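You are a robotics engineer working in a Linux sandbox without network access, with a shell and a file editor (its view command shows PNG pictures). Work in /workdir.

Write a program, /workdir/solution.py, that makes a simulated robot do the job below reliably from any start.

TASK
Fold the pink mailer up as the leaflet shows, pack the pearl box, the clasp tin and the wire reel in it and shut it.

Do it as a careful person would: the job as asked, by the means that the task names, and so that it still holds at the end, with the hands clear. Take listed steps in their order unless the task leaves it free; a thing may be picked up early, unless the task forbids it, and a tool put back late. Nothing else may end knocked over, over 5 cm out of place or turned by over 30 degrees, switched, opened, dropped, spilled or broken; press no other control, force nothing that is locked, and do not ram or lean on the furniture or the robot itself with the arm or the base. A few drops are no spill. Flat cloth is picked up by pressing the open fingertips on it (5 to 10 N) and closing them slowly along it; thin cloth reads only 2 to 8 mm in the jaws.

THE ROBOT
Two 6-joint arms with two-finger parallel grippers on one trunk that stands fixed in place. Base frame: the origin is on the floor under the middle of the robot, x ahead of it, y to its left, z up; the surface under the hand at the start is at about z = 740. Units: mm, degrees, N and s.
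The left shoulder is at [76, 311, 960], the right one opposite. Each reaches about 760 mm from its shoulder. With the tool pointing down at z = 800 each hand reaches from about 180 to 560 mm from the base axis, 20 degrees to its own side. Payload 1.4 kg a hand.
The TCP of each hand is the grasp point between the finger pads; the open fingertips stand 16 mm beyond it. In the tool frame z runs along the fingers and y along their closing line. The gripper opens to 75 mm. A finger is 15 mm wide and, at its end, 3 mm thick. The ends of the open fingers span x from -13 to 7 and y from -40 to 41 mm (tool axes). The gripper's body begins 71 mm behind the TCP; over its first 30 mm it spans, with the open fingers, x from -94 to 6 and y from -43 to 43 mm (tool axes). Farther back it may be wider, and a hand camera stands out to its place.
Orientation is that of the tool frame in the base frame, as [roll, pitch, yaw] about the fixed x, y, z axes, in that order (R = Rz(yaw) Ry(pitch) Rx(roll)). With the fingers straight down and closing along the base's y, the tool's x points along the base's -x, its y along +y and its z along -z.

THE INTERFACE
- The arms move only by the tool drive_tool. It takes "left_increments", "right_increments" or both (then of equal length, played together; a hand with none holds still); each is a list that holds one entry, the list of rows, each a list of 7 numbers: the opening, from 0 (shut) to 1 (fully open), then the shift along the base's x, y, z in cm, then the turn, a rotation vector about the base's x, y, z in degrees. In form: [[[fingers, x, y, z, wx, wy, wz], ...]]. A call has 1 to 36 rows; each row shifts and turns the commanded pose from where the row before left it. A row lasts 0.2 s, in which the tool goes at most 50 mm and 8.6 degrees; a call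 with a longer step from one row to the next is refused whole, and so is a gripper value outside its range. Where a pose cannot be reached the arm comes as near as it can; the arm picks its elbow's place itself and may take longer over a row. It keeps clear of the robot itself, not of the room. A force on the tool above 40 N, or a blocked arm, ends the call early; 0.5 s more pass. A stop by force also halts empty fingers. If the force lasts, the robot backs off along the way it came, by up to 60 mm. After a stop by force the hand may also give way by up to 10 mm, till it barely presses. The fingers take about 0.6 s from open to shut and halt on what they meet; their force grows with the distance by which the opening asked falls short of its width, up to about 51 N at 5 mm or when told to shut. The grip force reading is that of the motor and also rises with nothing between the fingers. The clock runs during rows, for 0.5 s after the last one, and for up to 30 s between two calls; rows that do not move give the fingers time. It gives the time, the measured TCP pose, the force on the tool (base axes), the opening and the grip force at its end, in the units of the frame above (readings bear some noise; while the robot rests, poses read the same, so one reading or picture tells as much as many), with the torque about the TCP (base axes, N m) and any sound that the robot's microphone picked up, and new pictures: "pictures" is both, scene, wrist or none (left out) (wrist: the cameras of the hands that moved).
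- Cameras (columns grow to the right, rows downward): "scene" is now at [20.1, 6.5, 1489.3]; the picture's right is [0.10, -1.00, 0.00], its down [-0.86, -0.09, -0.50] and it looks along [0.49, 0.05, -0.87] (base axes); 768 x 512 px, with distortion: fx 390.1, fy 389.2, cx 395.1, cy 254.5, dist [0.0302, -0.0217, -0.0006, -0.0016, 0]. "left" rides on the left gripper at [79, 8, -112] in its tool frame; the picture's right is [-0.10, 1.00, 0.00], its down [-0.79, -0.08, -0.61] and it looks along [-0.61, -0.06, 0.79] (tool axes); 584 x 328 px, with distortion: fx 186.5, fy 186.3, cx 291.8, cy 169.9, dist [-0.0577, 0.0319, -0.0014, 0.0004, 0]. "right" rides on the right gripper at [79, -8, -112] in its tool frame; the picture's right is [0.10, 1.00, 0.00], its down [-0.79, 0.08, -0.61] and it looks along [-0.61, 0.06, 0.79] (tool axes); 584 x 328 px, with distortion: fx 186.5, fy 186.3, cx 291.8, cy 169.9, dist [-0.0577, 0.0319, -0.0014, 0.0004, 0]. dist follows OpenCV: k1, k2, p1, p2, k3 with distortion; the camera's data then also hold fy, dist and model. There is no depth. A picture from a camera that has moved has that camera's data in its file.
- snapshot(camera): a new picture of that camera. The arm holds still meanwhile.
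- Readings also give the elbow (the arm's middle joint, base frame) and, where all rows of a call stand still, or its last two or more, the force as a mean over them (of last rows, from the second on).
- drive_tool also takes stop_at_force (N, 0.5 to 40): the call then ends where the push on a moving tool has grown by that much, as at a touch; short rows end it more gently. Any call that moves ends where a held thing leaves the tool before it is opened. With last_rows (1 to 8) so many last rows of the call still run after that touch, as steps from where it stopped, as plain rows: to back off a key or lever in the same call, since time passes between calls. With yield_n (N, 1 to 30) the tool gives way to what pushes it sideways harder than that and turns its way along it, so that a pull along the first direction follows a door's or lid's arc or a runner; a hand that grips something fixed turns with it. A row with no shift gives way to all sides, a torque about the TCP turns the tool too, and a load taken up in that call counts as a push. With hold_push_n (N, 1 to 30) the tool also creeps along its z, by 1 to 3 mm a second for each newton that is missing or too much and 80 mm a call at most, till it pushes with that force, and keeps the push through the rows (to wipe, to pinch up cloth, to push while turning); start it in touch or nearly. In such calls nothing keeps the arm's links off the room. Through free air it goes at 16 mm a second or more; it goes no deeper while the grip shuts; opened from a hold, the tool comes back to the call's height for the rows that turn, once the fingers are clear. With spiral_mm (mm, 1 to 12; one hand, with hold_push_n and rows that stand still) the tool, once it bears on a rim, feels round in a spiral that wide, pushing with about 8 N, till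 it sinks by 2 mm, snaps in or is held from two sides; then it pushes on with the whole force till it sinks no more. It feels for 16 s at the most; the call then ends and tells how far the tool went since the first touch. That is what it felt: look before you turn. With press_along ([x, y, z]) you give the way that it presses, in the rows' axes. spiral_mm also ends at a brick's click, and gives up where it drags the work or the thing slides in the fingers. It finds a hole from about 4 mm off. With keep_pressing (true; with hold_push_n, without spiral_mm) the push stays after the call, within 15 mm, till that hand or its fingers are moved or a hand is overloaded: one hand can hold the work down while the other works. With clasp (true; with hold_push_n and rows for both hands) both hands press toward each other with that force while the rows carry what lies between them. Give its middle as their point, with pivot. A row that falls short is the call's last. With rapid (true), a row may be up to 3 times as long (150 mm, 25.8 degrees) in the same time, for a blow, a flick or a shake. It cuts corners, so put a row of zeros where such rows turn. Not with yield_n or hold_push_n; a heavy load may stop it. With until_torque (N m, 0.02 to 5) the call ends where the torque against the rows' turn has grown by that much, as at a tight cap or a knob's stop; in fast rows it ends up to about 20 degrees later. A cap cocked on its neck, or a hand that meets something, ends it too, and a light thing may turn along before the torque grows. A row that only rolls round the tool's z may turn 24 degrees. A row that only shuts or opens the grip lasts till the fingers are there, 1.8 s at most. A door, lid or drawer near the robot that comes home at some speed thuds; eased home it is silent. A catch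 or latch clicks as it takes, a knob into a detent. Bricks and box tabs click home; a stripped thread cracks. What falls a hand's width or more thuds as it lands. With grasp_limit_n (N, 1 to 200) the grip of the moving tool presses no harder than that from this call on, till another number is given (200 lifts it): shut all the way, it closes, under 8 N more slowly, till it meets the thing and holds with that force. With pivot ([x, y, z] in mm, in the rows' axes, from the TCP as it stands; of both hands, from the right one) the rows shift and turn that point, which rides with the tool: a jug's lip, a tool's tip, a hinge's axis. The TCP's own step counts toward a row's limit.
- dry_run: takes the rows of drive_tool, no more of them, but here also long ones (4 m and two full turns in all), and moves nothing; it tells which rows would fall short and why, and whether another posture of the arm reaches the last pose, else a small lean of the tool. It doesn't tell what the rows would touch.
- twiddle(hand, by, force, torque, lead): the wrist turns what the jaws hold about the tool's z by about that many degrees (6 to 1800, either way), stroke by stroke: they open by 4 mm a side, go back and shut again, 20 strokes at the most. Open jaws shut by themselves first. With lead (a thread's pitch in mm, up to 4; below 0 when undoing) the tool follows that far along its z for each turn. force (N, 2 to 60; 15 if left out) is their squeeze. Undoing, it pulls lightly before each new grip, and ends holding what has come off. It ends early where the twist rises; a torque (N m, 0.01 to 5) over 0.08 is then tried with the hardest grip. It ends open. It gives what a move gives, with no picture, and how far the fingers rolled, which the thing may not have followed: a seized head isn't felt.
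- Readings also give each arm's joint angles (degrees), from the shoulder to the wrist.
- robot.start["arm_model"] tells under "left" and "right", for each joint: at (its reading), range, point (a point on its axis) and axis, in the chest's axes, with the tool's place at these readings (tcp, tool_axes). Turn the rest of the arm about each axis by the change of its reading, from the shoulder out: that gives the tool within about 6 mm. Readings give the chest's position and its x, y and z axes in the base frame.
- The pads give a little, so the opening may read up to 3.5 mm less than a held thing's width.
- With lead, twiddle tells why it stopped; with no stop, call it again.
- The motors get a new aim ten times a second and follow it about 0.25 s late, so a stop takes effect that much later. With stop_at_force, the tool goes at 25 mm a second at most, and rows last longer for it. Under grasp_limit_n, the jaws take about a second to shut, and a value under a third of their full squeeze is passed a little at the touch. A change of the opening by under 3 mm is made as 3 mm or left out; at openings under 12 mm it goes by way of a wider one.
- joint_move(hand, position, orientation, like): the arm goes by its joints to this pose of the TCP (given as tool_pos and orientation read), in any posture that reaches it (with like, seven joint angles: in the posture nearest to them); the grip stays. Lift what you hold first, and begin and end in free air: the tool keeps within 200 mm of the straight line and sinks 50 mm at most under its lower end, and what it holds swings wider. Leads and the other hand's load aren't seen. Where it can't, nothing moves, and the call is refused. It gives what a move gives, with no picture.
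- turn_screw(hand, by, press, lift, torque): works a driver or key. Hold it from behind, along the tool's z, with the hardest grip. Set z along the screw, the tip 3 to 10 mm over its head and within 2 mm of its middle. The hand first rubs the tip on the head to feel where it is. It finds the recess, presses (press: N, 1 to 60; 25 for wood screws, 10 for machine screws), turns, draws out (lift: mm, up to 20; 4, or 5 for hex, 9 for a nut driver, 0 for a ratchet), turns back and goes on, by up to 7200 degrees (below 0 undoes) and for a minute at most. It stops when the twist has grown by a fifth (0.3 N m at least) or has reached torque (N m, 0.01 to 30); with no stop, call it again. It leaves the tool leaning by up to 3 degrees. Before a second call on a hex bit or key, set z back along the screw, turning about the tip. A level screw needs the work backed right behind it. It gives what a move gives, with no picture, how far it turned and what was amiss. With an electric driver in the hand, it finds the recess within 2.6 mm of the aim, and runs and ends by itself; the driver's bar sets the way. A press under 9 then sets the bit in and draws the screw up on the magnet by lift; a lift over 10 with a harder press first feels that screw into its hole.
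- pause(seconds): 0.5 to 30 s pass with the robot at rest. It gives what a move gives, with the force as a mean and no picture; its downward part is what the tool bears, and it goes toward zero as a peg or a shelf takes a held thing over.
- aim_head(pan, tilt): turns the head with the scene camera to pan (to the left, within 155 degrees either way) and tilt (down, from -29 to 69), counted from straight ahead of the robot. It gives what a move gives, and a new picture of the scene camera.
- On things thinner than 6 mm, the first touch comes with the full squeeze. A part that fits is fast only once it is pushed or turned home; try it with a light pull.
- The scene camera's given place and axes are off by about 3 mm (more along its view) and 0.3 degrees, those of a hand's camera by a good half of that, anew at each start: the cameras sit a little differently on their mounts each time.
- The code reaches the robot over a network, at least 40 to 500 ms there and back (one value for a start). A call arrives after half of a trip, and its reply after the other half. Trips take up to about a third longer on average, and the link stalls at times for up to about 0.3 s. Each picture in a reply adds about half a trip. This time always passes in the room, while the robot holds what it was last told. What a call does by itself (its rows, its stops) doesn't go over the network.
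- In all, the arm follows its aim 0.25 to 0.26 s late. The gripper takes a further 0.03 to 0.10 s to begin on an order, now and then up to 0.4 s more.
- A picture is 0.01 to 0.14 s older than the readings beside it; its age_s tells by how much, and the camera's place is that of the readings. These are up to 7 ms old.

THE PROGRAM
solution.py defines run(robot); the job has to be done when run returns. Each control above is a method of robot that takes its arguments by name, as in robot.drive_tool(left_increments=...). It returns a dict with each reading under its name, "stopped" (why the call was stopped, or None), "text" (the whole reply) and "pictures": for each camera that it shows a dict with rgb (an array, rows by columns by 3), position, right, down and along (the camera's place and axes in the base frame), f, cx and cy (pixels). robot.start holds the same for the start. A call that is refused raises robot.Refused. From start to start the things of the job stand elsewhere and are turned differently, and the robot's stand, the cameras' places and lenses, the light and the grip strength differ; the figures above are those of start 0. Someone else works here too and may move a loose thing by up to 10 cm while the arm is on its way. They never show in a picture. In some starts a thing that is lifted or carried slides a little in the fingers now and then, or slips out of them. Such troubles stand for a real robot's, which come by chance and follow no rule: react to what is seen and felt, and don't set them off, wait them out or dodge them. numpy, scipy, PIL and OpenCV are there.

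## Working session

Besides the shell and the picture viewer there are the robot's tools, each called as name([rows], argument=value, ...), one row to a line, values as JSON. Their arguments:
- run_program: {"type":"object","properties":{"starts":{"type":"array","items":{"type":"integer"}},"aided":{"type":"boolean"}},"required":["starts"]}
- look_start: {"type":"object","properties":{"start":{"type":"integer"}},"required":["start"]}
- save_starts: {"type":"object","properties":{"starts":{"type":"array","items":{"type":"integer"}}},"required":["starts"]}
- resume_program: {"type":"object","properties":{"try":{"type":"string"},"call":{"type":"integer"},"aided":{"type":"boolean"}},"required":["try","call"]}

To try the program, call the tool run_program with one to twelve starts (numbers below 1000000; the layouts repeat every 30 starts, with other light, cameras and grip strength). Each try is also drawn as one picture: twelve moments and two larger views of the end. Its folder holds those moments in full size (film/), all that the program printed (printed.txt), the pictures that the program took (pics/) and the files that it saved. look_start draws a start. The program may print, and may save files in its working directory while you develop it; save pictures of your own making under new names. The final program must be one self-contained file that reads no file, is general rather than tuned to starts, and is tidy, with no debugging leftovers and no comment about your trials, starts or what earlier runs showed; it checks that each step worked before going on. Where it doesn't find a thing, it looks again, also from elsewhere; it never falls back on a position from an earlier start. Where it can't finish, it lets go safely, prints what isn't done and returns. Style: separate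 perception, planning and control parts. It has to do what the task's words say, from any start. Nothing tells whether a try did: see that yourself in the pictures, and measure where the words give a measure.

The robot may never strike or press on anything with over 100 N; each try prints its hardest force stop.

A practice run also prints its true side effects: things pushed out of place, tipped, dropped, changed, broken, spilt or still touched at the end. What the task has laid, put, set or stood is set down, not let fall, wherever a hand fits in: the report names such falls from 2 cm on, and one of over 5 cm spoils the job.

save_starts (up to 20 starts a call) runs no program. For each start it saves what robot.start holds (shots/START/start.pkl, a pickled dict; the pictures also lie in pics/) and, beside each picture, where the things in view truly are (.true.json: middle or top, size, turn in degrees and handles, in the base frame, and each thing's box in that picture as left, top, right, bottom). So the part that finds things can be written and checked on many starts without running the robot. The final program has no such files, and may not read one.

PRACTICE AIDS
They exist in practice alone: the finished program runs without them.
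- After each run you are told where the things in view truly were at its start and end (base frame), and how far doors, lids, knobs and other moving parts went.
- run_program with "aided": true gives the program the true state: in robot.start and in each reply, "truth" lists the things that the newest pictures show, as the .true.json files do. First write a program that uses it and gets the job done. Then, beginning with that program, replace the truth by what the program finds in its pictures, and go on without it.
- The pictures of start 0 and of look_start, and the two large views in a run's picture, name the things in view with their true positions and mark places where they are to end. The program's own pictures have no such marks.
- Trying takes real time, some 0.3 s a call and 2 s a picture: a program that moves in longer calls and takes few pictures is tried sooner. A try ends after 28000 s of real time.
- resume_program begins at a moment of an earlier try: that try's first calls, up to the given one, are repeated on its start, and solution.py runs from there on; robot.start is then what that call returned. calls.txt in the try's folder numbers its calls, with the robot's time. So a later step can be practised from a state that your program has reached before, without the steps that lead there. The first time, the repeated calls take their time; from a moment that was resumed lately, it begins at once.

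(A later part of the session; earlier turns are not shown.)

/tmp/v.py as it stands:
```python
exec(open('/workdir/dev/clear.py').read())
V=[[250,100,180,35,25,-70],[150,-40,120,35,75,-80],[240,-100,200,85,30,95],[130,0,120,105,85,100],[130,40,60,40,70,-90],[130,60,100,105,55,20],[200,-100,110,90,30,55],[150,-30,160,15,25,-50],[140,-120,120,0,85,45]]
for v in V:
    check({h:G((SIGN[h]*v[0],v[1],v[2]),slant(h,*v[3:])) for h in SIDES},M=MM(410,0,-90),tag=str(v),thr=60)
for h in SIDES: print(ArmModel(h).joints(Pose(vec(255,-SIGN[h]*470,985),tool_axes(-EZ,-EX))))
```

```bash
cd /workdir && cat src/d_perception.py src/d2_calibration.py src/d3_eyes.py
```

```text
# ======================================================================================
# Perception
# ======================================================================================

class Picture:
    """An undistorted picture as maps of colour, with its camera and the pixels that are clear."""

    def __init__(self, shot):
        self.lens = np.array([[shot["f"], 0, shot["cx"]], [0, shot["fy"], shot["cy"]], [0, 0, 1]])
        axes = Rotation.from_matrix(np.column_stack([shot["right"], shot["down"], shot["along"]]))
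        self.camera = Pose(vec(*shot["position"]), axes.as_matrix())
        rgb = np.asarray(shot["rgb"], np.float32)
        size = [-(-n // 16) * 16 for n in rgb.shape[1::-1]]
        maps = cv2.initUndistortRectifyMap(self.lens, vec(*shot["dist"]), None, self.lens, size, cv2.CV_32FC1)
        inside = cv2.remap(np.ones(rgb.shape[:2], np.uint8), *maps, cv2.INTER_NEAREST)
        self.clear = cv2.erode(inside, np.ones((5, 5), np.uint8))
        rgb = cv2.GaussianBlur(cv2.remap(rgb, *maps, cv2.INTER_LINEAR), (0, 0), 0.6)
        red, green, blue = np.log(rgb + 8).transpose(2, 0, 1)
        self.light, self.warmth = (red + green + blue) / 3, red - blue
        magenta = red + blue - 2 * green
        card = cv2.erode((abs(magenta - 0.4) < 0.17).astype(np.uint8), np.ones((5, 5), np.uint8)) > 0
        level = np.median(magenta[card]) if card.sum() > 300 else 0.38
        self.pink = np.clip((magenta - level + 0.26) / 0.2, 0, 1) * (self.warmth > -0.3)

    def project(self, points, camera=None):
        """Pixels of points; those behind the camera land far outside the picture."""
        local = (camera or self.camera).inverse().apply(points)
        return local[..., :2] / np.maximum(local[..., 2:], 4) * self.lens.diagonal()[:2] + self.lens[:2, 2]

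    def at_height(self, pixel, z):
        ray = self.camera.R @ np.linalg.solve(self.lens, vec(*pixel, 1))
        return self.camera.p + ray * (z - self.camera.p[2]) / ray[2]

    def sample(self, values, points):
        return map_coordinates(values, np.moveaxis(self.project(points), -1, 0)[::-1], order=1)

    def hide(self, bodies):
        """Marks the pixels that convex bodies may cover."""
        for points in bodies:
            if self.camera.inverse().apply(points)[:, 2].max() > 15:
                cv2.fillConvexPoly(self.clear, cv2.convexHull(self.project(points).astype(np.int32)), 0)


class View:
    """A window of a picture in which a drawing of a model is compared with a map of what is seen."""

    def __init__(self, picture, seen, around, margin, coarseness=1):
        pixels, limit = picture.project(around), np.array(seen.shape[::-1])
        self.low = np.clip((pixels.min(0) - margin) // 16 * 16, 0, limit - 16).astype(int)
        high = np.clip((pixels.max(0) + margin) // 16 * 16 + 16, self.low + 16, limit).astype(int)
        window = np.s_[self.low[1]:high[1], self.low[0]:high[0]]
        self.picture, self.coarseness, self.levels = picture, coarseness, {}
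        self.seen, self.clear = seen[window].astype(np.float32), picture.clear[window].astype(np.float32)

    def misfit(self, layers, grain):
        """Drawing less picture, at `grain` pixels a cell. A layer is polygons and their value."""
        grain *= self.coarseness
        size = (self.seen.shape[1] // grain, self.seen.shape[0] // grain)
        if grain not in self.levels:
            self.levels[grain] = [cv2.resize(a, size, interpolation=cv2.INTER_AREA)
                                  for a in (self.seen * self.clear, self.clear)]
        seen, clear = self.levels[grain]
        canvas = np.zeros((size[1] * 4, size[0] * 4), np.uint8)
        for polygons, value in layers:
            corners = ((polygons - self.low + 0.5) * 4 / grain - 0.5) * 16
            cv2.fillPoly(canvas, corners.round().astype(np.int32), 255 * value, cv2.LINE_8, 4)
        drawn = cv2.resize(canvas, size, interpolation=cv2.INTER_AREA) * np.float32(1 / 255)
        return cv2.GaussianBlur(drawn * clear - seen, (0, 0), 1.0).ravel()


def fit(misfit, spread, step, grains):
    """Robust Gauss-Newton from coarse to fine: the best offsets and what the pictures tell of them.

    `step` is the change of each offset that moves the drawing by about a pixel.
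    """
    offsets, prior = np.zeros(len(spread)), np.diag(1 / vec(*spread) ** 2)
    for grain in grains:
        steps = 0.7 * grain * vec(*step)
        for _ in range(7):
            error = misfit(offsets, grain)
            slopes = np.array([misfit(offsets + d, grain) - misfit(offsets - d, grain)
                               for d in np.diag(steps)]) / (2 * steps[:, None])
            weighted = slopes * (3 / (1 + (error / 0.35) ** 2))
            information = weighted @ slopes.T
            change = np.linalg.solve(information + prior, -weighted @ error - prior @ offsets)
            offsets = offsets + np.clip(1.2 * change, -3 * steps, 3 * steps)
            if (abs(change) < 0.15 * steps).all():
                break
    return offsets, information


class MailerDrawing:
    """Draws the mailer as a camera sees it: pink faces, and cut edges that are not pink."""

    ORIGIN = vec(-240, -130)

    def __init__(self):
        self.chart = np.full((430, 480), -1, np.int32)
        for index, panel in enumerate(PANELS.values()):
            cv2.fillPoly(self.chart, [(panel.outline[:, :2] - self.ORIGIN).round().astype(np.int32)], index)
        self.outlines, owners, cuts = [], [], []
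        for index, (name, panel) in enumerate(PANELS.items()):
            corners = panel.outline
            points = np.vstack([np.linspace(a, b, int(np.linalg.norm(b - a) / 14) + 1, endpoint=False)
                                for a, b in zip(corners, np.roll(corners, -1, 0))])
            self.outlines.append(np.array([points + EZ * CARD / 2, points - EZ * CARD / 2]))
            joined = [p for n, p in PANELS.items() if p.parent and name in (n, p.parent)]
            for a, b in zip(points, np.roll(points, -1, 0)):
                if not any(abs((vec(a, b) - p.crease) @ p.outward).max() < 0.1 for p in joined):
                    owners.append(index)
                    cuts.append([a + EZ * CARD / 2, b + EZ * CARD / 2, b - EZ * CARD / 2, a - EZ * CARD / 2])
        self.owners, self.cuts = np.array(owners), np.array(cuts)

    def layers(self, mailer, picture, camera=None):
        poses = [mailer.frame @ pose for pose in mailer.placements().values()]
        camera = camera or picture.camera
        faces = [(face[None], 1) for pose, outline in zip(poses, self.outlines)
                 for face in picture.project(pose.apply(outline), camera)]
        origins, axes = np.array([pose.p for pose in poses]), np.array([pose.R for pose in poses])
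        cuts = self.cuts @ axes[self.owners].transpose(0, 2, 1) + origins[self.owners, None]
        outward = np.cross(cuts[:, 1] - cuts[:, 0], cuts[:, 0] - cuts[:, 3])
        outward /= np.linalg.norm(outward, axis=1, keepdims=True)
        middles = cuts.mean(1) + outward
        facing = ((camera.p - middles) * outward).sum(1) > 0
        cuts, middles = cuts[facing], middles[facing]
        starts, eye = (middles - origins[:, None]) @ axes, (camera.p - origins[:, None]) @ axes
        share = starts[..., 2] / (starts[..., 2] - eye[..., 2] + 1e-9)
        hits = starts[..., :2] + share[..., None] * (eye - starts)[..., :2] - self.ORIGIN
        hits = np.clip(hits, 0, (479, 429)).round().astype(int)
        struck = self.chart[hits[..., 1], hits[..., 0]] == np.arange(len(poses))[:, None]
        hidden = (struck & (share > 0) & (share < 1)).any(0)
        return faces + [(picture.project(cuts[~hidden], camera), 0)]


DRAWING = MailerDrawing()


def mailer_view(picture, mailer, margin=40, coarseness=1):
    return View(picture, picture.pink, mailer.corners(), margin, coarseness)


def mailer_misfit(views, mailer, grain):
    return np.concatenate([view.misfit(DRAWING.layers(mailer, view.picture), grain) for view in views])


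def mailer_cost(views, mailer, grain=2):
    return np.log1p((mailer_misfit(views, mailer, grain) / 0.35) ** 2).sum()


def fit_mailer(views, mailer, creases=(), grains=(4, 2, 1)):
    """The mailer moved on the table, and folded at the given creases, to match the pictures."""
    def changed(x):
        moved = Mailer(mailer.frame.turned(EZ * x[2], mailer.frame.p).shifted(vec(x[0], x[1], 0)), mailer.angles)
        return moved.folded({name: mailer.angles[name] + by for name, by in zip(creases, x[3:])})

    levers = [max(PANELS[name].length, {"back wall": 150, "lid": 130}.get(name, 50)) for name in creases]
    offsets, _ = fit(lambda x, grain: mailer_misfit(views, changed(x), grain),
                     [40, 40, 15] + [10] * len(creases), [2, 2, 0.8] + [150 / r for r in levers], grains)
    return changed(offsets)


def search_mailer(picture, mailer, yaws):
    """Looks for the mailer, folded as given, all over the picture and at all these headings."""
    card = cv2.morphologyEx((picture.pink > 0.5) * picture.clear, cv2.MORPH_OPEN, np.ones((3, 3), np.uint8))
    count, _, stats, middles = cv2.connectedComponentsWithStats(card)
    if count < 2 or stats[1:, cv2.CC_STAT_AREA].max() < 1500:
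        return None
    corners = mailer.placed(Pose(np.zeros(3))).corners()
    middle = (corners.min(0) + corners.max(0)) / 2
    spot = picture.at_height(middles[1 + stats[1:, cv2.CC_STAT_AREA].argmax()], TABLE_Z + middle[2])
    views = [View(picture, picture.pink, spot[None], 180)]
    guesses = [mailer.placed(on_table(*(spot - turn(EZ * yaw) @ middle)[:2], yaw)) for yaw in yaws]
    guesses = [fit_mailer(views, guess, grains=(8, 4)) for guess in guesses]
    return fit_mailer(views, min(guesses, key=lambda guess: mailer_cost(views, guess)), grains=(2, 1))


def mismatch(view, mailer):
    """Share of the mailer's area in the picture that the model fails to explain."""
    wrong = abs(view.misfit(DRAWING.layers(mailer, view.picture), 2)) > 0.6
    return 4 * wrong.sum() / max((view.seen * view.clear).sum(), 500)


def locate_mailer(picture, guesses, creases=()):
    """The guess that fits the picture best, sought farther afield if none fits well where it is."""
    views = [View(picture, picture.pink, np.vstack([guess.corners() for guess in guesses]), 100)]
    best = min((fit_mailer(views, guess, creases, (4, 2)) for guess in guesses), key=lambda m: mailer_cost(views, m))
    if mismatch(views[0], best) > 0.25:
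        elsewhere = search_mailer(picture, best, range(0, 360, 30))
        if elsewhere and mailer_cost(views, elsewhere) < 0.8 * mailer_cost(views, best):
            return elsewhere
    return best


def measure_creases(views, mailer, likely):
    """The mailer with creases at the angles that the pictures show, given likely angles for each."""
    def cost(name, angle):
        doubt = min(30, ((abs(angle - vec(*likely[name])).min()) / 12) ** 2)
        return mailer_cost(views, mailer.folded({name: angle})) + doubt

    for name in list(likely) * (2 if len(likely) > 1 else 1):
        angles = np.r_[mailer.angles[name], (-44 if "ear" in name else -16):125:7]
        mailer = mailer.folded({name: min(angles, key=lambda angle: cost(name, angle))})
    return fit_mailer(views, mailer, list(likely), (2, 1))


def has_moved(picture, mailer):
    views = [mailer_view(picture, mailer)]
    seen = fit_mailer(views, mailer, grains=(8, 4, 2))
    return (apart(seen.frame, mailer.frame) > 8
            and mailer_cost(views, seen) < 0.8 * mailer_cost(views, mailer) - 30)


@dataclass
class Table:
    """The free depth of the table: from its front edge to the foot of the leaflet."""
    edge: float
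    leaflet: float

    def holds(self, point, margin=0.0):
        return self.edge + margin < point[0] < self.leaflet - margin and abs(point[1]) < 600 - margin


def table_grid(xs, ys):
    return np.stack(np.meshgrid(xs, ys, [TABLE_Z], indexing="ij"), -1)[:, :, 0]


def wood_colour(picture):
    """Warmth and lightness of the table top."""
    grid = table_grid(np.arange(360, 680, 8.0), np.arange(-560, 560, 8.0))
    warmth, light, pink, clear = (picture.sample(values, grid) for values in
                                  (picture.warmth, picture.light, picture.pink, picture.clear))
    bare = (clear > 0) & (pink < 0.2) & (warmth > 0.25)
    return (np.median(warmth[bare]), np.median(light[bare])) if bare.sum() > 30 else (0.65, 4.3)


def find_table(picture):
    wood, _ = wood_colour(picture)
    xs, ys = np.arange(180, 960, 2.0), np.arange(-540, 541, 4.0)
    warmth, pink, clear = (picture.sample(values, table_grid(xs, ys))
                           for values in (picture.warmth, picture.pink, picture.clear))
    known = (clear > 0) & (pink < 0.2)
    bare = ((warmth > wood - 0.14) & known).sum(1)
    edge = xs[np.argmin(np.cumsum((bare - 0.6 * known.sum(1))[xs < 450]))]
    paper = ((warmth < wood - 0.3) & known).sum(1) * 4
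    behind = (paper > 250) & (xs > edge + 380)
    return Table(edge, xs[behind.argmax()] if behind.any() else xs[-1])


def find_items(picture, items, table):
    """Poses of those items that the picture shows whole, told apart by colour and size."""
    wood, wood_light = wood_colour(picture)
    foreign = np.clip((wood - 0.2 - picture.warmth) / 0.28, 0, 1) * (1 - picture.pink)
    foreign = cv2.GaussianBlur(foreign, (0, 0), 0.7)
    solid = cv2.morphologyEx((foreign > 0.5) * picture.clear, cv2.MORPH_OPEN, np.ones((5, 5), np.uint8))
    count, labels, stats, middles = cv2.connectedComponentsWithStats(solid)
    best = {}
    for label in range(1, count):
        spot = picture.at_height(middles[label], TABLE_Z + ITEM_HEIGHT / 2)
        if not table.holds(spot, 5) or picture.camera.inverse().apply(spot)[2] < 0:
            continue
        blob = labels == label
        blue = np.percentile(picture.warmth[blob], 30) < wood - 1.1
        dark = np.percentile(picture.light[blob], 30) < wood_light - 0.1
        name = "clasp tin" if blue else "wire reel" if dark else "pearl box"
        for item in (i for i in items if i.name == name):
            pose, error = fit_item(picture, foreign, item, spot, stats[label, cv2.CC_STAT_AREA])
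            if error < best.get(name, (None, 0.3))[1]:
                best[name] = pose, error
    return {name: pose for name, (pose, _) in best.items()}


def fit_item(picture, foreign, item, spot, area):
    """Lays the item's outline over a blob: its pose, and the share of its area that does not match."""
    def outline(x):
        pose = on_table(spot[0] + x[0], spot[1] + x[1], x[2])
        return cv2.convexHull(picture.project(item.corners(pose)).astype(np.float32))[:, 0]

    def misfit(x, grain):
        return view.misfit([(outline(x)[None], 1)], grain)

    expected = cv2.contourArea(outline(np.zeros(3)))
    if not 0.55 < area / expected < 1.7:
        return None, np.inf
    view = View(picture, foreign, item.corners(on_table(*spot[:2], 0)), 0.3 * np.sqrt(expected))
    yaw = 0 if item.round else min(range(0, 180, 15), key=lambda a: (misfit(vec(0, 0, a), 1) ** 2).sum())
    scale = np.linalg.norm(spot - picture.camera.p) / picture.lens[0, 0]
    offsets, _ = fit(lambda x, grain: misfit(x + EZ * yaw, grain), (15, 15, 15), (scale, scale, 2 * scale), (2, 1))
    best = offsets + EZ * yaw
    near = np.zeros(view.seen.shape, np.uint8)
    cv2.fillConvexPoly(near, (1.25 * outline(best) - 0.25 * outline(best).mean(0) - view.low).astype(np.int32), 1)
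    wrong = (abs(misfit(best, 1)) > 0.5) | (view.clear.ravel() == 0)
    return on_table(spot[0] + best[0], spot[1] + best[1], best[2]), (wrong * near.ravel()).sum() / expected


@dataclass
class Sighting:
    """A camera's pose against the flat blank, as one picture shows it."""
    side: str        # None for the scene camera
    q: np.ndarray
    mount: Pose
    picture: Picture
    placing: int     # which of the blank's places it shows
    pose: Pose = None
    weight: np.ndarray = None


def nudged(pose, offsets):
    return pose @ Pose(offsets[:3], turn(offsets[3:]))


class Calibration:
    """Finds the errors of both arms and of the scene camera from pictures of the flat blank."""

    SCENE_SPREAD = vec(3, 3, 5, 0.3, 0.3, 0.3)
    SCATTER = vec(0.9, 0.9, 0.9, 0.3, 0.3, 0.3)    # of a hand camera about its arm's model

    def __init__(self, models):
        self.models, self.scene_errors = models, np.zeros(6)
        self.placings, self.sightings = [], []

    def camera(self, sighting, errors=None):
        if sighting.side is None:
            return nudged(sighting.mount, self.scene_errors if errors is None else errors[None])
        return self.models[sighting.side].camera(sighting.q, sighting.mount, errors and errors[sighting.side])

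    def measure(self, sighting, spread, grains):
        """Moves the camera till the blank, drawn where it is believed to lie, matches the picture."""
        blank, picture = Mailer(self.placings[sighting.placing]), sighting.picture
        camera = picture.camera = self.camera(sighting)
        view = mailer_view(picture, blank, 16 + 8 * grains[0])
        reach = np.linalg.norm(blank.corners() - camera.p, axis=1).mean() / picture.lens[0, 0]
        step = vec(0.7 * reach, 0.7 * reach, 1.5 * reach, *vec(45, 45, 110) / picture.lens[0, 0])
        offsets, information = fit(
            lambda x, grain: view.misfit(DRAWING.layers(blank, picture, nudged(camera, x)), grain),
            spread, step, grains)
        picture.camera = nudged(camera, offsets)
        sighting.pose = blank.frame.inverse() @ picture.camera
        doubt = np.linalg.inv(information * (0.5 if sighting.side else 0.2) + np.eye(6) * 1e-4)
        doubt += np.diag(self.SCATTER ** 2) * bool(sighting.side)
        sighting.weight = np.linalg.inv(np.linalg.cholesky(doubt)) * (mismatch(view, blank) < 0.2)

    def adjust(self):
        """Solves for the errors and the blank's places that explain all sightings together."""
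        def unpack(x):
            errors = {LEFT: x[:16], RIGHT: x[16:32], None: x[32:38]}
            return errors, [on_table(*place) for place in x[38:].reshape(-1, 3)]

        def residuals(x):
            errors, placings = unpack(x)
            misses = []
            for s in self.sightings:
                miss = (placings[s.placing] @ s.pose).inverse() @ self.camera(s, errors)
                misses.append(s.weight @ np.r_[miss.p, turn_vector(miss.R)])
            misses = np.array(misses)
            misses /= (1 + (misses ** 2).sum(1, keepdims=True) / 15) ** 0.35
            return np.r_[misses.ravel(), x[:38] / spread]

        spread = np.r_[ArmModel.ERROR_SPREAD, ArmModel.ERROR_SPREAD, self.SCENE_SPREAD]
        start = np.r_[self.models[LEFT].errors, self.models[RIGHT].errors, self.scene_errors,
                      np.ravel([(*frame.p[:2], yaw_of(frame)) for frame in self.placings])]
        result = least_squares(residuals, start, x_scale="jac", ftol=1e-4, max_nfev=12)
        errors, self.placings = unpack(result.x)
        self.scene_errors = errors[None]
        for side in SIDES:
            self.models[side].errors = errors[side]

    def learn(self, sightings):
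        """Takes in new sightings, first roughly and then finely."""
        known = bool(self.sightings)
        self.sightings += sightings
        for rough in (not known, False):
            for s in sightings:
                spread = [12] * 3 + [4] * 3 if rough else [4] * 3 + [1.2] * 3
                self.measure(s, spread if s.side else 2 * self.SCENE_SPREAD,
                             (16, 8, 4, 2) if rough and s.side else (4, 2, 1))
            self.adjust()



class Eyes:
    """Takes the pictures, and keeps what they have shown of the table, the mailer and the items."""

    SCENE, TILT = "scene", 55

    def __init__(self, robot, hands):
        self.robot, self.hands = robot, hands
        self.calibration = Calibration({side: hand.model for side, hand in hands.items()})
        self.table = self.mailer = self.backdrop = None
        self.items = things_to_pack()

    def turn_head(self, pan=0):
        self.robot.aim_head(pan=pan, tilt=self.TILT)

    def sight(self, camera, reply=None):
        """A picture, placed as the calibration has it, with the robot's own parts masked."""
        picture = Picture((reply or self.robot.snapshot(camera=camera))["pictures"][camera])
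        placing = len(self.calibration.placings)
        if camera == self.SCENE:
            sighting = Sighting(None, None, picture.camera, picture, placing)
            picture.hide([TRUNK])
        else:
            hand = self.hands[camera]
            sighting = Sighting(camera, hand.q, hand.tcp.inverse() @ picture.camera, picture, placing)
        picture.camera = self.calibration.camera(sighting)
        for side, hand in self.hands.items():
            picture.hide(hand.model.bodies(hand.q, hand.gap, 3)[:3] if side == camera
                         else hand.model.bodies(hand.q, hand.gap, 8))
        return sighting

    def mailer_sight(self, camera, reply=None):
        """As sight, with the items and the leaflet's pink drawings masked as well."""
        sighting = self.sight(camera, reply)
        sighting.picture.hide([padded(item.corners(), 4) for item in self.items if item.pose])
        if camera == self.SCENE:
            sighting.picture.clear[self.backdrop] = 0
        return sighting

    def survey(self):
        """Finds the table and the flat blank; says whether the blank is in view."""
        picture = self.sight(self.SCENE).picture
        self.table = find_table(picture)
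        foot = picture.project(vec(self.table.leaflet + 5, 0, TABLE_Z))[1]
        pink = cv2.dilate((picture.pink > 0.3).astype(np.uint8), np.ones((5, 5), np.uint8)) > 0
        self.backdrop = pink & (np.arange(len(pink)) < foot)[:, None]
        picture.clear[self.backdrop] = 0
        self.mailer = search_mailer(picture, Mailer(None), range(0, 360, 30))
        return self.mailer is not None and mismatch(mailer_view(picture, self.mailer), self.mailer) < 0.2

    def calibrate(self, sightings):
        """Learns from sightings of the blank where it now lies."""
        self.calibration.placings.append(self.mailer.frame)
        self.calibration.learn(sightings)
        self.mailer = self.mailer.placed(self.calibration.placings[-1])

    def look(self, expected=None, cameras=()):
        """Finds the mailer again, and measures the creases for which new angles are expected."""
        scene, creases = self.mailer_sight(self.SCENE).picture, list(expected or ())
        guesses = [self.mailer.folded(expected), self.mailer] if expected else [self.mailer]
        mailer = locate_mailer(scene, guesses, creases)
        views = [mailer_view(scene, mailer)]
        if creases:
            close = [mailer_view(self.mailer_sight(side).picture, mailer, 100, 2) for side in cameras]
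            likely = {name: [guess.angles[name] for guess in guesses] for name in creases}
            mailer = measure_creases(views + close, mailer, likely)
        self.mailer = fit_mailer(views, mailer, grains=(2, 1))

    def mailer_has_moved(self):
        return has_moved(self.mailer_sight(self.SCENE).picture, self.mailer)

    def spot(self, camera, items):
        """Notes where a new picture shows the items; gives back those that it does not show."""
        poses = find_items(self.sight(camera).picture, items, self.table)
        for item in items:
            item.pose = poses.get(item.name, item.pose)
        return [item for item in items if item.name not in poses]
```

```bash
cd /workdir && cat dev/build.sh dev/fake.py dev/v.py dev/ed.py; cat /tmp/f2.py; ls dev; ls runs | tail -20
```

```text
# usage: build.sh [final | dev [RUN_START STEP]]
cd /workdir
cat src/a_geom.py src/b_arm.py src/c_mailer.py src/d_perception.py src/d2_calibration.py src/d3_eyes.py src/e_planning.py src/f_control.py src/g_job.py > /tmp/final.py
if [ "$1" = final ]; then cp /tmp/final.py solution.py; else
python3 - "$@" <<'P'
import sys,pickle,glob,os
a=sys.argv[1:]; st=None
if len(a)>2:
    L=pickle.load(open(glob.glob(f'/workdir/runs/{a[1]}/log.pkl')[0],'rb')); n,st=L['states'][int(a[2])]; print('resume try',a[1],'call',n)
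open('/workdir/solution.py','w').write(open('/tmp/final.py').read()+f"\nSTATE={st!r}\nUNTIL={os.environ.get('UNTIL','99')}\nTRACE={os.environ.get('TRACE','()')}\n"+open('/workdir/dev/wrap.py').read())
P
fi
python3 -m py_compile solution.py; wc -l /tmp/final.py
import sys,pickle,json,glob,functools,collections
exec(open('/tmp/final.py').read())
np.set_printoptions(precision=0, suppress=True, linewidth=200)
src=open('/workdir/dev/clear.py').read(); exec(src[src.index('def MM'):src.index('import itertools')])
LAY={}
for s in range(30):
    t=json.load(open(glob.glob(f'/workdir/shots/{s}/pics/*scene*.true.json')[0])); t=t['things'] if isinstance(t,dict) else t
    LAY[s]={x['name']:x for x in t}
def where():
    f=sys._getframe()
    while f:
        if isinstance(f.f_locals.get('self'),Job) and f.f_code.co_name not in('work','look','<lambda>','play','aim'): return f.f_code.co_name
        f=f.f_back
class Robot:
    Refused=KeyError
    def __init__(s,n): s.start=pickle.load(open(f'/workdir/shots/{n}/start.pkl','rb')); s.t=0
    def pause(s,seconds): s.t+=seconds
    def aim_head(s,**k): pass
def fake(n,edge,leaflet,collide=False,first=0,last=99):
    R=Robot(n); job=Job(R); L=LAY[n]; e=job.eyes; m=L['pink mailer']; e.table=Table(edge,leaflet); e.mailer=Mailer(on_table(*m['centre'][:2],m['yaw'])); job.hands.frame=e.mailer.frame
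    for it in e.items: it.pose=on_table(*L[it.name]['centre'][:2],L[it.name]['yaw'])
    def look(expected=None,cameras=()): e.mailer=e.mailer.folded(expected or {})
    e.look=look; e.mailer_has_moved=lambda: False; e.spot=lambda c,i: []; job.holds=lambda s,i: True; job.calibrate=lambda v: None
    worst=collections.defaultdict(lambda:(99,)); hits=collections.defaultdict(lambda:(99,)); low=[]; counts=collections.Counter(); mode=['move']
    def play(aims,rest=0,**o):
        w=where(); R.t+=0.2*(max(len(a) for a in aims.values())+rest)+0.8; counts['calls']+=1
        if collide and mode[0]=='swing':
            for k in range(0,max(len(a) for a in aims.values()),1):
                G={h:Goal(e.mailer.frame.inverse()@job.motion[h].model.tip(aims[h][k][0] if h in aims else job.motion[h].model.joints(job.motion[h].goal.pose)),round(job.motion[h].goal.gap)) for h in SIDES}
                for d,nm in check(G,e.mailer.angles,e.mailer.frame,quiet=True)[:3]:
                    if 'joint' not in nm and (nm[0]+'.'!=nm[:2] or {'l':LEFT,'r':RIGHT}[nm[0]] in aims): hits[w,nm]=min(hits[w,nm],(round(d),k,len(list(aims.values())[0])))
        for h,a in aims.items():
            H=job.motion[h]; H.aim=a[-1][0]; H.q=H.model.joints(H.goal.pose); H.gap=H.goal.gap
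            if w=='pinch_up' and H.gap==0: H.gap=66
    job.motion._play=play; job.motion.settle=lambda *a,**k: None
    sw=job.motion._swing
    def swing(g,**o): mode[0]='swing'; sw(g,**o); mode[0]='move'
    job.motion.travel=swing
    Hand.tip=property(lambda H: H.goal.pose if hasattr(H,"goal") else H.model.tip(H.q))
    for h in SIDES:
        def aim(goal,H=job.motion[h],h=h):
            q=H.model.joints(goal.pose); w=where(); mg=min(H.model.margin(goal.pose),q[2]-35); k=(w,h[0]); worst[k]=min(worst[k],(round(mg),tuple(int(v) for v in q)))
            if w not in('pick','set_down'):
                for B in H.model.bodies(q,goal.gap,0)[:5]: low.extend([(*p[:2],w) for p in B[B[:,2]<762]])
            return Hand.aim_for(H,goal)
        job.motion[h].aim_for=aim
    drag=job.drag
    def fdrag(tr):
        drag(tr); a,b=[np.array([tr[h][k].p for h in SIDES]) for k in (0,-1)]; ang=lambda p: np.degrees(np.arctan2(*(p[1]-p[0])[1::-1]))
        e.mailer=e.mailer.placed(e.mailer.frame.turned(EZ*(ang(b)-ang(a)),a[0]).shifted(b[0]-a[0])); counts['drags']+=1
    job.drag=fdrag
    sd=job.set_down; parks=[]
    def fsd(s,i,spot): sd(s,i,spot); parks.append((i.name[:5],*map(int,spot[:2])))
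    job.set_down=fsd
    err=''
    for i,(name,step) in enumerate(job.steps()):
        if i==0: job.hands.rest(clear_of_table); continue
        if i>last: break
        try: step()
        except (Failure,Setback) as x: err=f'FAIL {i} {x}'; break
    return dict(err=err,worst=worst,hits=hits,low=low,counts=counts,t=R.t,parks=parks)
if __name__=='__main__':
    for edge,leaf in ((190,674),(340,815)):
        r=fake(8 if edge==190 else 16,edge,leaf,True); print(edge,r['err'],r['counts'],r['t'],r['parks'])
        print(' joints',[(k,v) for k,v in r['worst'].items() if v[0]<10])
        print(' hits',[(k,v) for k,v in r['hits'].items() if v[0]<12])
        P=np.array([p[:2] for p in r['low']]); print(' low',P.min(0),P.max(0),{p[2] for p in r['low'] if abs(p[1])>300})
import sys,glob,pickle,json
src=open('/tmp/final.py').read(); exec(src); w=open('/workdir/dev/wrap.py').read(); exec(w[:w.index('class Spy')])
def load(run): return pickle.load(open(glob.glob(f'/workdir/runs/{run}*/log.pkl')[0],'rb'))
def hand_of(e,h):
    H=Hand(h,e['r']); H.model.errors=e['errors'][h]; H.aim=e['aim'][h]; return H
def show(run,a,b,sides='lr',keys=None):
    prev=None
    for e in load(run)['log']:
        if not a<=e['n']<=b: continue
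        F=thaw(e['frame']); o=f"{e['n']} {e['where'][:9]}"
        if 'left_tool_pos' in e['r']:
            for h in SIDES:
                if h[0] not in sides: continue
                H=hand_of(e,h); t=F.inverse()@H.tip; g=thaw(e['goal'][h]).seen_from(F.inverse())
                o+=f" {h[0]}{t.p} e{t.p-g.pose.p} F{F.R.T@H.force} g{H.gap:.0f}"
        if 'scene' in e['r']['pictures'] and e['raw']:
            o+=f" => {[int(v) for v in e['raw']['centre'][:2]]} {e['raw']['yaw']:.0f} t{e['raw']['tilt']} "+' '.join(f'{abbr(k)}{v:.0f}'+'?'*(k not in e['fresh']) for k,v in sorted(e['ang'].items()) if (abbr(k) in keys if keys else abs(v)>2))
        if e['call']=='snapshot' and 'scene' not in e['r']['pictures']: continue
        import re; o=re.sub(r'\s+',' ',o).replace('[ ','[').replace('.','').replace('-0','0')
        if e['call']=='snapshot' and prev: prev+=o[o.find(' =>'):] if '=>' in o else ''
        else:
            if prev: print(prev)
            prev=o
    print(prev)
if __name__=='__main__':
    a=sys.argv; show(a[1],int(a[2]),int(a[3]),a[4] if len(a)>4 else 'lr',a[5].split(',') if len(a)>5 else None)
def sub(f,a,b):
    s=open(f).read(); assert s.count(a)==1,(f,a,s.count(a)); open(f,'w').write(s.replace(a,b))
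def cut(f,a,b,new=''):
    s=open(f).read(); i=s.index(a); j=s.index(b,i); open(f,'w').write(s[:i]+new+s[j:])
A,B,M,D,K,Y,P,C,J=['/workdir/src/'+f for f in ('a_geom.py','b_arm.py','c_mailer.py','d_perception.py','d2_calibration.py','d3_eyes.py','e_planning.py','f_control.py','g_job.py')]
W='/workdir/dev/wrap.py'
import sys; sys.path.insert(0,'/workdir/dev')
from fake import *
r=fake(8,190,674,True); print(r['err'],r['counts'],r['t'],r['parks'])
print(' joints',[(k,v) for k,v in r['worst'].items() if v[0]<8])
print(' hits',[(k,v) for k,v in r['hits'].items() if v[0]<12 and 'camx' not in k[1]])
build.sh
c1.py
c2.py
c3.py
c4.py
c5.py
c6.py
c7.py
cal.pkl
calib.txt
cam.py
clear.py
e1.py
e10.py
e11.py
e12.py
e13.py
e14.py
e15.py
e16.py
e17.py
e18.py
e19.py
e2.py
e20.py
e21.py
e22.py
e23.py
e24.py
e25.py
e26.py
e27.py
e28.py
e29.py
e3.py
e30.py
e31.py
e32.py
e33.py
e34.py
e35.py
e36.py
e37.py
e38.py
e39.py
e4.py
e5.py
e6.py
e7.py
e8.py
e9.py
ed.py
fake.py
flat.py
h.py
kin.py
lags.py
last.sh
lay.py
lib0.py
lib1.py
mk.sh
model.py
mont.py
off.py
p0.py
pinches.py
pr.sh
replay.py
steps.py
t.py
t1.py
t2.py
t3.py
t4.py
t5.py
v.py
wrap.py
082_start12
082_start19
082_start2
082_start3
083_start15
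083_start27
083_start8
084_start0
084_start8
085_start8
086_start0
086_start15
086_start8
087_start0
087_start15
087_start3
088_start3
089_start8
090_start8
091_start8
```

```bash
cd /workdir && cat dev/wrap.py; sed -n '/^def MM/,/^import itertools/p' dev/clear.py; cat /tmp/s4.py; cat runs/091_start8/verbose.txt | tail -30; ls runs/091_start8/pics | head -50
```

```text
import pickle, base64, time, zlib, traceback, sys
np.set_printoptions(precision=0, suppress=True, linewidth=200)
def abbr(n): return ''.join(w[0] for w in n.split()).upper() if ' ' in n else n
def things(r):
    t=r.get('truth',[]); return t['things'] if isinstance(t,dict) else t
def freeze(o):
    if isinstance(o,(Pose,Goal,Mailer,Item,Table,Hold)): return ('@',type(o).__name__,freeze(vars(o)))
    if isinstance(o,dict): return {k:freeze(v) for k,v in o.items()}
    if isinstance(o,list): return [freeze(v) for v in o]
    return o
def thaw(o):
    if isinstance(o,tuple) and len(o)==3 and isinstance(o[0],str) and o[0]=='@': return globals()[o[1]](**thaw(o[2]))
    if isinstance(o,dict): return {k:thaw(v) for k,v in o.items()}
    if isinstance(o,list): return [thaw(v) for v in o]
    return o
class Spy:
    def __init__(s,robot): s.robot=robot; s.start=robot.start; s.Refused=robot.Refused; s.n=0; s.log=[]; s.ang={}; s.items={}; s.fresh=set(); s.M=None; s.raw=None; s.job=None; s.t=0; s.take(robot.start)
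    def take(s,r):
        seen={}; s.t=r.get('time_s',s.t)
        for x in things(r):
            if x['name']=='pink mailer': s.M=on_table(*x['centre'][:2],x['yaw']); s.raw=x
            elif 'now' in x: n=x['name'][12:]; n='tuck' if 'tuck' in n else n; s.ang[n]=x['now']; seen[n]=x
            elif 'pink' not in x['name']: s.items[x['name']]=x
        if not seen or s.M is None: return
        s.fresh=set(seen); ax=lambda n: s.M.R.T@vec(*seen[n]['axis'])
        def tilt(n,e):
            u=ax(n)*(-1 if 'right' in n else 1)*e; return np.degrees(np.arctan2(u[2],u[1]*e))
        def put(n,v):
            if n not in s.fresh and len(v): s.ang[n]=float(np.mean(v)); s.fresh.add(n)
        for end,e in END_SIGN.items(): put(end+' wall',[tilt(n,e) for n in seen if n.endswith(end+' ear')])
        if 'back wall' in s.fresh: put('lid',[wrap(tilt(n,1)-s.ang['back wall']) for n in seen if 'wing' in n])
    def where(s):
        f=sys._getframe(); o=[]
        while f:
            if isinstance(f.f_locals.get('self'),Job) and f.f_code.co_name not in('work','look','<lambda>'): o.append(f.f_code.co_name)
            f=f.f_back
        return o[0] if o else ''
    def __getattr__(s,k):
        def f(**kw):
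            r=getattr(s.robot,k)(**kw); s.n+=1; s.take(r); j=s.job
            q={a:b for a,b in r.items() if a!='pictures'}; q['pictures']={c:{a:b for a,b in p.items() if a!='rgb'} for c,p in r.get('pictures',{}).items()}
            s.log.append(dict(n=s.n,where=s.where(),call=k,r=q,ang=dict(s.ang),fresh=set(s.fresh),raw=s.raw,frame=freeze(j.hands.frame),mailer=freeze(j.eyes.mailer),items=freeze(j.eyes.items),
                goal={h:freeze(j.motion[h].goal) for h in SIDES},aim={h:j.motion[h].aim for h in SIDES},errors={h:j.motion[h].model.errors for h in SIDES},scene=j.eyes.calibration.scene_errors))
            odd=[x for x in r['text'].split('\n') if not x.startswith(('left_','right_','chest','head','time_s','left joints','right joints','stops so far'))]
            if odd and k not in('snapshot','aim_head'): print(' !',s.n,s.where(),' | '.join(odd)[:110])
            return r
        return f
def state_of(job,spy,step):
    e=job.eyes; d=dict(step=step,n=spy.n,ang=spy.ang,table=e.table,mailer=e.mailer,items=e.items,backdrop=e.backdrop,scene=e.calibration.scene_errors,packers=job.packers)
    for h in SIDES: a=job.motion[h]; d[h]=[a.model.errors,a.aim,a.trim,a.goal]
    return base64.b64encode(zlib.compress(pickle.dumps(freeze(d)))).decode()
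def restore(job,spy,state):
    d=thaw(pickle.loads(zlib.decompress(base64.b64decode(state)))); e=job.eyes; spy.n=d['n']; spy.ang={**d['ang'],**spy.ang}
    e.table,e.mailer,e.items,e.backdrop,e.calibration.scene_errors,job.packers=[d[k] for k in('table','mailer','items','backdrop','scene','packers')]; job.hands.frame=e.mailer.frame
    for h in SIDES: a=job.motion[h]; a.model.errors,a.aim,a.trim,a.goal=d[h]
    return d['step']
def run(robot):
    spy=Spy(robot); job=Job(spy); spy.job=job; first=restore(job,spy,STATE) if STATE else 0; states={}; V=open('verbose.txt','w'); looks=[]
    look=job.eyes.look; t0=time.process_time(); now=[first]
    def loud(expected=None,cameras=()):
        n0=spy.n; before=freeze(job.mailer); look(expected,cameras); m=job.mailer; f=m.frame
        looks.append(dict(n0=n0,n=spy.n,expected=expected,cameras=cameras,before=before,after=freeze(m),where=spy.where()))
        o=f'{spy.n} {spy.where()} {f.p[:2]} {yaw_of(f):.0f}'
        if spy.M: o+=f' d{f.p[:2]-spy.M.p[:2]} {wrap(yaw_of(f)-yaw_of(spy.M)):.0f} t{spy.raw["tilt"]}'
        print(o,*[f'{abbr(k)} {m.angles[k]:.0f}/{spy.ang.get(k,0):.0f}'+'?'*(k not in spy.fresh) for k in expected or ()],file=V)
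    job.eyes.look=loud
    init=Setback.__init__
    def noisy(self,*a): init(self,*a); print(' setback',spy.n,spy.where(),str(a[0])[:60]); print(' setback',spy.n,spy.where(),a,file=V)
    Setback.__init__=noisy
    play=job.motion._play
    def traced(*a,**k):
        play(*a,**k)
        if now[0] in TRACE: r=job.motion.reply; [spy.snapshot(camera=c) for c in ['scene']+[c for c in SIDES if c in TRACE]]; job.motion.reply=r
    job.motion._play=traced
    move=job.motion.move
    def split(paths,rest=0,**k):
        n=max(len(p) for p in paths.values())
        if now[0] not in TRACE or n<2: return move(paths,rest=rest,**k)
        for i in range(n): move({h:[p[min(i,len(p)-1)]] for h,p in paths.items()},rest=rest*(i==n-1),**k)
    job.motion.move=split
    work=job.work
    def counted(action,expected,done,trouble,*a,**k):
        def d():
            ok=done()
            if not ok: print(' redo',spy.n,trouble[4:],*[f'{abbr(k)} {job.angles[k]:.0f}/{spy.ang.get(k,0):.0f}' for k in expected])
            return ok
        if TRACE: k['tries']=1
        work(action,expected,d,trouble,*a,**k)
    job.work=counted
    try:
        for i,(name,step) in enumerate(job.steps()):
            if i<first: continue
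            now[0]=i; states[i]=(spy.n,state_of(job,spy,i)); print('--',i,name,spy.n,spy.t,file=V)
            if i>UNTIL: break
            step()
        print('DONE',end=' ')
    except (Failure,Setback,robot.Refused) as e: print('FAILED step',now[0],spy.n,repr(e)[:150])
    except Exception: print(traceback.format_exc()[-900:])
    finally:
        pickle.dump(dict(log=spy.log,states=states,looks=looks,table=freeze(job.eyes.table),backdrop=job.eyes.backdrop),open('log.pkl','wb')); V.close()
        print(f'calls {spy.n} t {spy.t:.0f} cpu {time.process_time()-t0:.0f}')
def MM(cx=400,cy=0,yaw=-90): return Pose(vec(cx,cy,740),turn(EZ*yaw))
def _box(x,y,z,st=9):
    g=[np.linspace(a,b,max(2,int((b-a)/st)+2)) for a,b in (x,y,z)]
    P=np.stack(np.meshgrid(*g),-1).reshape(-1,3); m=np.zeros(len(P),bool)
    for k,(a,b) in enumerate((x,y,z)): m|=(P[:,k]==a)|(P[:,k]==b)
    return P[m]
def _cyl(a,b,r,st=12):
    a=vec(*a);b=vec(*b);d=unit(b-a);u=unit(np.cross(d,vec(.3,.5,.81)));v=np.cross(d,u)
    return np.array([a+(b-a)*t+r*(u*cos(p)+v*sin(p)) for t in np.linspace(0,1,int(np.linalg.norm(b-a)/st)+2) for p in np.linspace(0,360,max(4,int(6.3*r/st)),endpoint=False)])
import functools
@functools.lru_cache(None)
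def hand_parts(h,gap):
    def fing(ds):
        F=[]
        for d in ds:
            th=3+d*0.17
            for x in np.linspace(-5-0.95*d,4,int(d/7)+3):
                for y in (0,th):
                    F+=[(x,gap/2+y,-d),(x,-gap/2-y,-d)]
        return np.array(F)
    cy=-8*SIGN[h]
    return dict(tip=fing([0,4,8]),finger=fing(np.linspace(16,87,13)),body=_box((-97,3),(-43,43),(-117,-87)),motor=_cyl((-47,0,-117),(-47,0,-215),31),
                cam=np.vstack([_box((62,92),(cy-13,cy+13),(-150,-124)),_cyl((-20,0,-150),(70,cy,-138),5)]))
def hand_pts(h,g,M):
    m=ArmModel(h); w=M@g.pose; q=m.joints(w); pts=m.chain(q)[0]; Mi=M.inverse()
    P={k:g.pose.apply(v) for k,v in hand_parts(h,g.gap).items()}
    P['wrist']=Mi.apply(_cyl(pts[4]+0.35*(pts[4]-pts[3]),pts[3]+0.4*(pts[3]-pts[4]),36)); P['fore']=Mi.apply(_cyl(pts[3],pts[3]+0.8*(pts[2]-pts[3]),36,18))
    ax=m.chain(q)[1][4]*-SIGN[h]
    P['j5']=Mi.apply(_cyl(pts[4]+ax*30,pts[4]+ax*100,31))
    return P,q
def pdist(P,name,pose):
    L=pose.inverse().apply(P); O=PANELS[name].outline[:,:2]; A=O; B=np.roll(O,-1,0); E=B-A; D=L[:,None,:2]-A
    t=np.clip((D*E).sum(-1)/(E*E).sum(-1),0,1); d=np.linalg.norm(D-t[...,None]*E,axis=-1).min(1)
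    ins=(((A[:,1]>L[:,1:2])!=(B[:,1]>L[:,1:2]))&(L[:,:1]<A[:,0]+(L[:,1:2]-A[:,1])*E[:,0]/(E[:,1]+1e-9))).sum(1)%2==1
    d[ins]=0; r=np.hypot(d,L[:,2]).min()-1.5
    z=L[ins,2]
    if len(z) and z.min()<0<z.max() and r<5: r=-min(-z.min(),z.max())
    return r
def check(goals,ang={},M=MM(),tag='',thr=12,quiet=False):
    from scipy.spatial import cKDTree
    pl=Mailer(M).folded(ang).placements(); H={}; out=[]; o=''
    OL={n:pl[n].apply(PANELS[n].outline) for n in PANELS}; lo={n:v.min(0) for n,v in OL.items()}; hi={n:v.max(0) for n,v in OL.items()}
    for h,g in goals.items():
        H[h],q=hand_pts(h,g,M); m=ArmModel(h); w=g.seen_from(M); d=1.06*m.wind_up(q,w.force,w.pose.apply(w.contact))
        mg=min(m.margin(w.pose),(q+d-JOINT_LOW).min(),(JOINT_HIGH-q-d).min(),q[2]-35)
        o+=f' {h[0]} q{q} mg{mg:.0f} wind{np.linalg.norm(m.read_tcp(q).p-m.read_tcp(q+d).p):.0f}'; out.append((mg+5,h[0]+'.joint'))
        for k,P in H[h].items():
            if k=='tip': continue
            lo_,hi_=P.min(0),P.max(0)
            if k!='finger': out.append((P[:,2].min(),f'{h[0]}.{k}-table'))
            W=M.apply(P); out.append((np.hypot(np.maximum(W[:,0]-156,0),np.maximum(abs(W[:,2]-886)-7,0)).min(),f'{h[0]}.{k}-plate'))
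            for n in PANELS:
                if ((lo[n]-hi_)>35).any() or ((lo_-hi[n])>35).any(): continue
                if k=='finger' and pl[n].apply(PANELS[n].outline)[:,2].max()<4: continue
                out.append((pdist(P,n,pl[n])+(5 if k=='finger' else 0),f'{h[0]}.{k}-{n}'))
    if len(H)==2:
        T={k:cKDTree(v) for k,v in H[RIGHT].items()}
        for a,P in H[LEFT].items():
            for b in T: out.append((T[b].query(P)[0].min()-10,f'{a}-{b}'))
    for h,g in goals.items():
        w=M@g.pose; out.append(((w.apply(vec(76,0,-127))[0]-170)/2,h[0]+'.camx')); mm=ArmModel(h); out.append(((mm.chain(mm.joints(w))[0][4][0]-175)/2,h[0]+'.wx'))
    out.sort()
    if not quiet: print(tag,o,'|',', '.join(f'{n} {d:.0f}' for d,n in out if d<thr and 'joint' not in n))
    return out
import itertools
import sys; sys.path.insert(0,'/workdir/dev')
from fake import *
ang={'back wall':84,'left inner wall':20,'right inner wall':20,'left back ear':-8,'right back ear':-8}
for a in (18,45,75,85): check({RIGHT:on_front_edge(a,18,2.5),LEFT:FRONT_HOLD.goal},{**ang,'front wall':a},WORK_PLACE,str(a),thr=20)
for a in (30,45,75,110,150): check({RIGHT:under_front_wall(a,40),LEFT:FRONT_HOLD.goal},{**ang,'front wall':max(a,40)},WORK_PLACE,str(a),thr=15); print(under_front_wall(a,40).pose.p)
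-- 5 folding the front wall up 233 530.5
 setback 269 lift_front_wall ('a pose is out of reach',)
296 fold_front_wall [420.   9.] -85 d[-3.  1.] 0 t0 FW 22/22 BW 78/80 lid 4/-0
277_right.json
277_right.png
279_scene.json
279_scene.png
280_scene.json
280_scene.png
282_scene.json
282_scene.png
284_scene.json
284_scene.png
286_scene.json
286_scene.png
288_scene.json
288_scene.png
290_scene.json
290_scene.png
292_scene.json
292_scene.png
294_scene.json
294_scene.png
296_scene.json
296_scene.png
298_scene.json
298_scene.png
300_scene.json
300_scene.png
302_scene.json
302_scene.png
304_scene.json
304_scene.png
306_scene.json
306_scene.png
308_scene.json
308_scene.png
310_scene.json
310_scene.png
312_scene.json
312_scene.png
315_scene.json
315_scene.png
317_scene.json
317_scene.png
319_scene.json
319_scene.png
321_scene.json
321_scene.png
323_scene.json
323_scene.png
325_scene.json
325_scene.png
```

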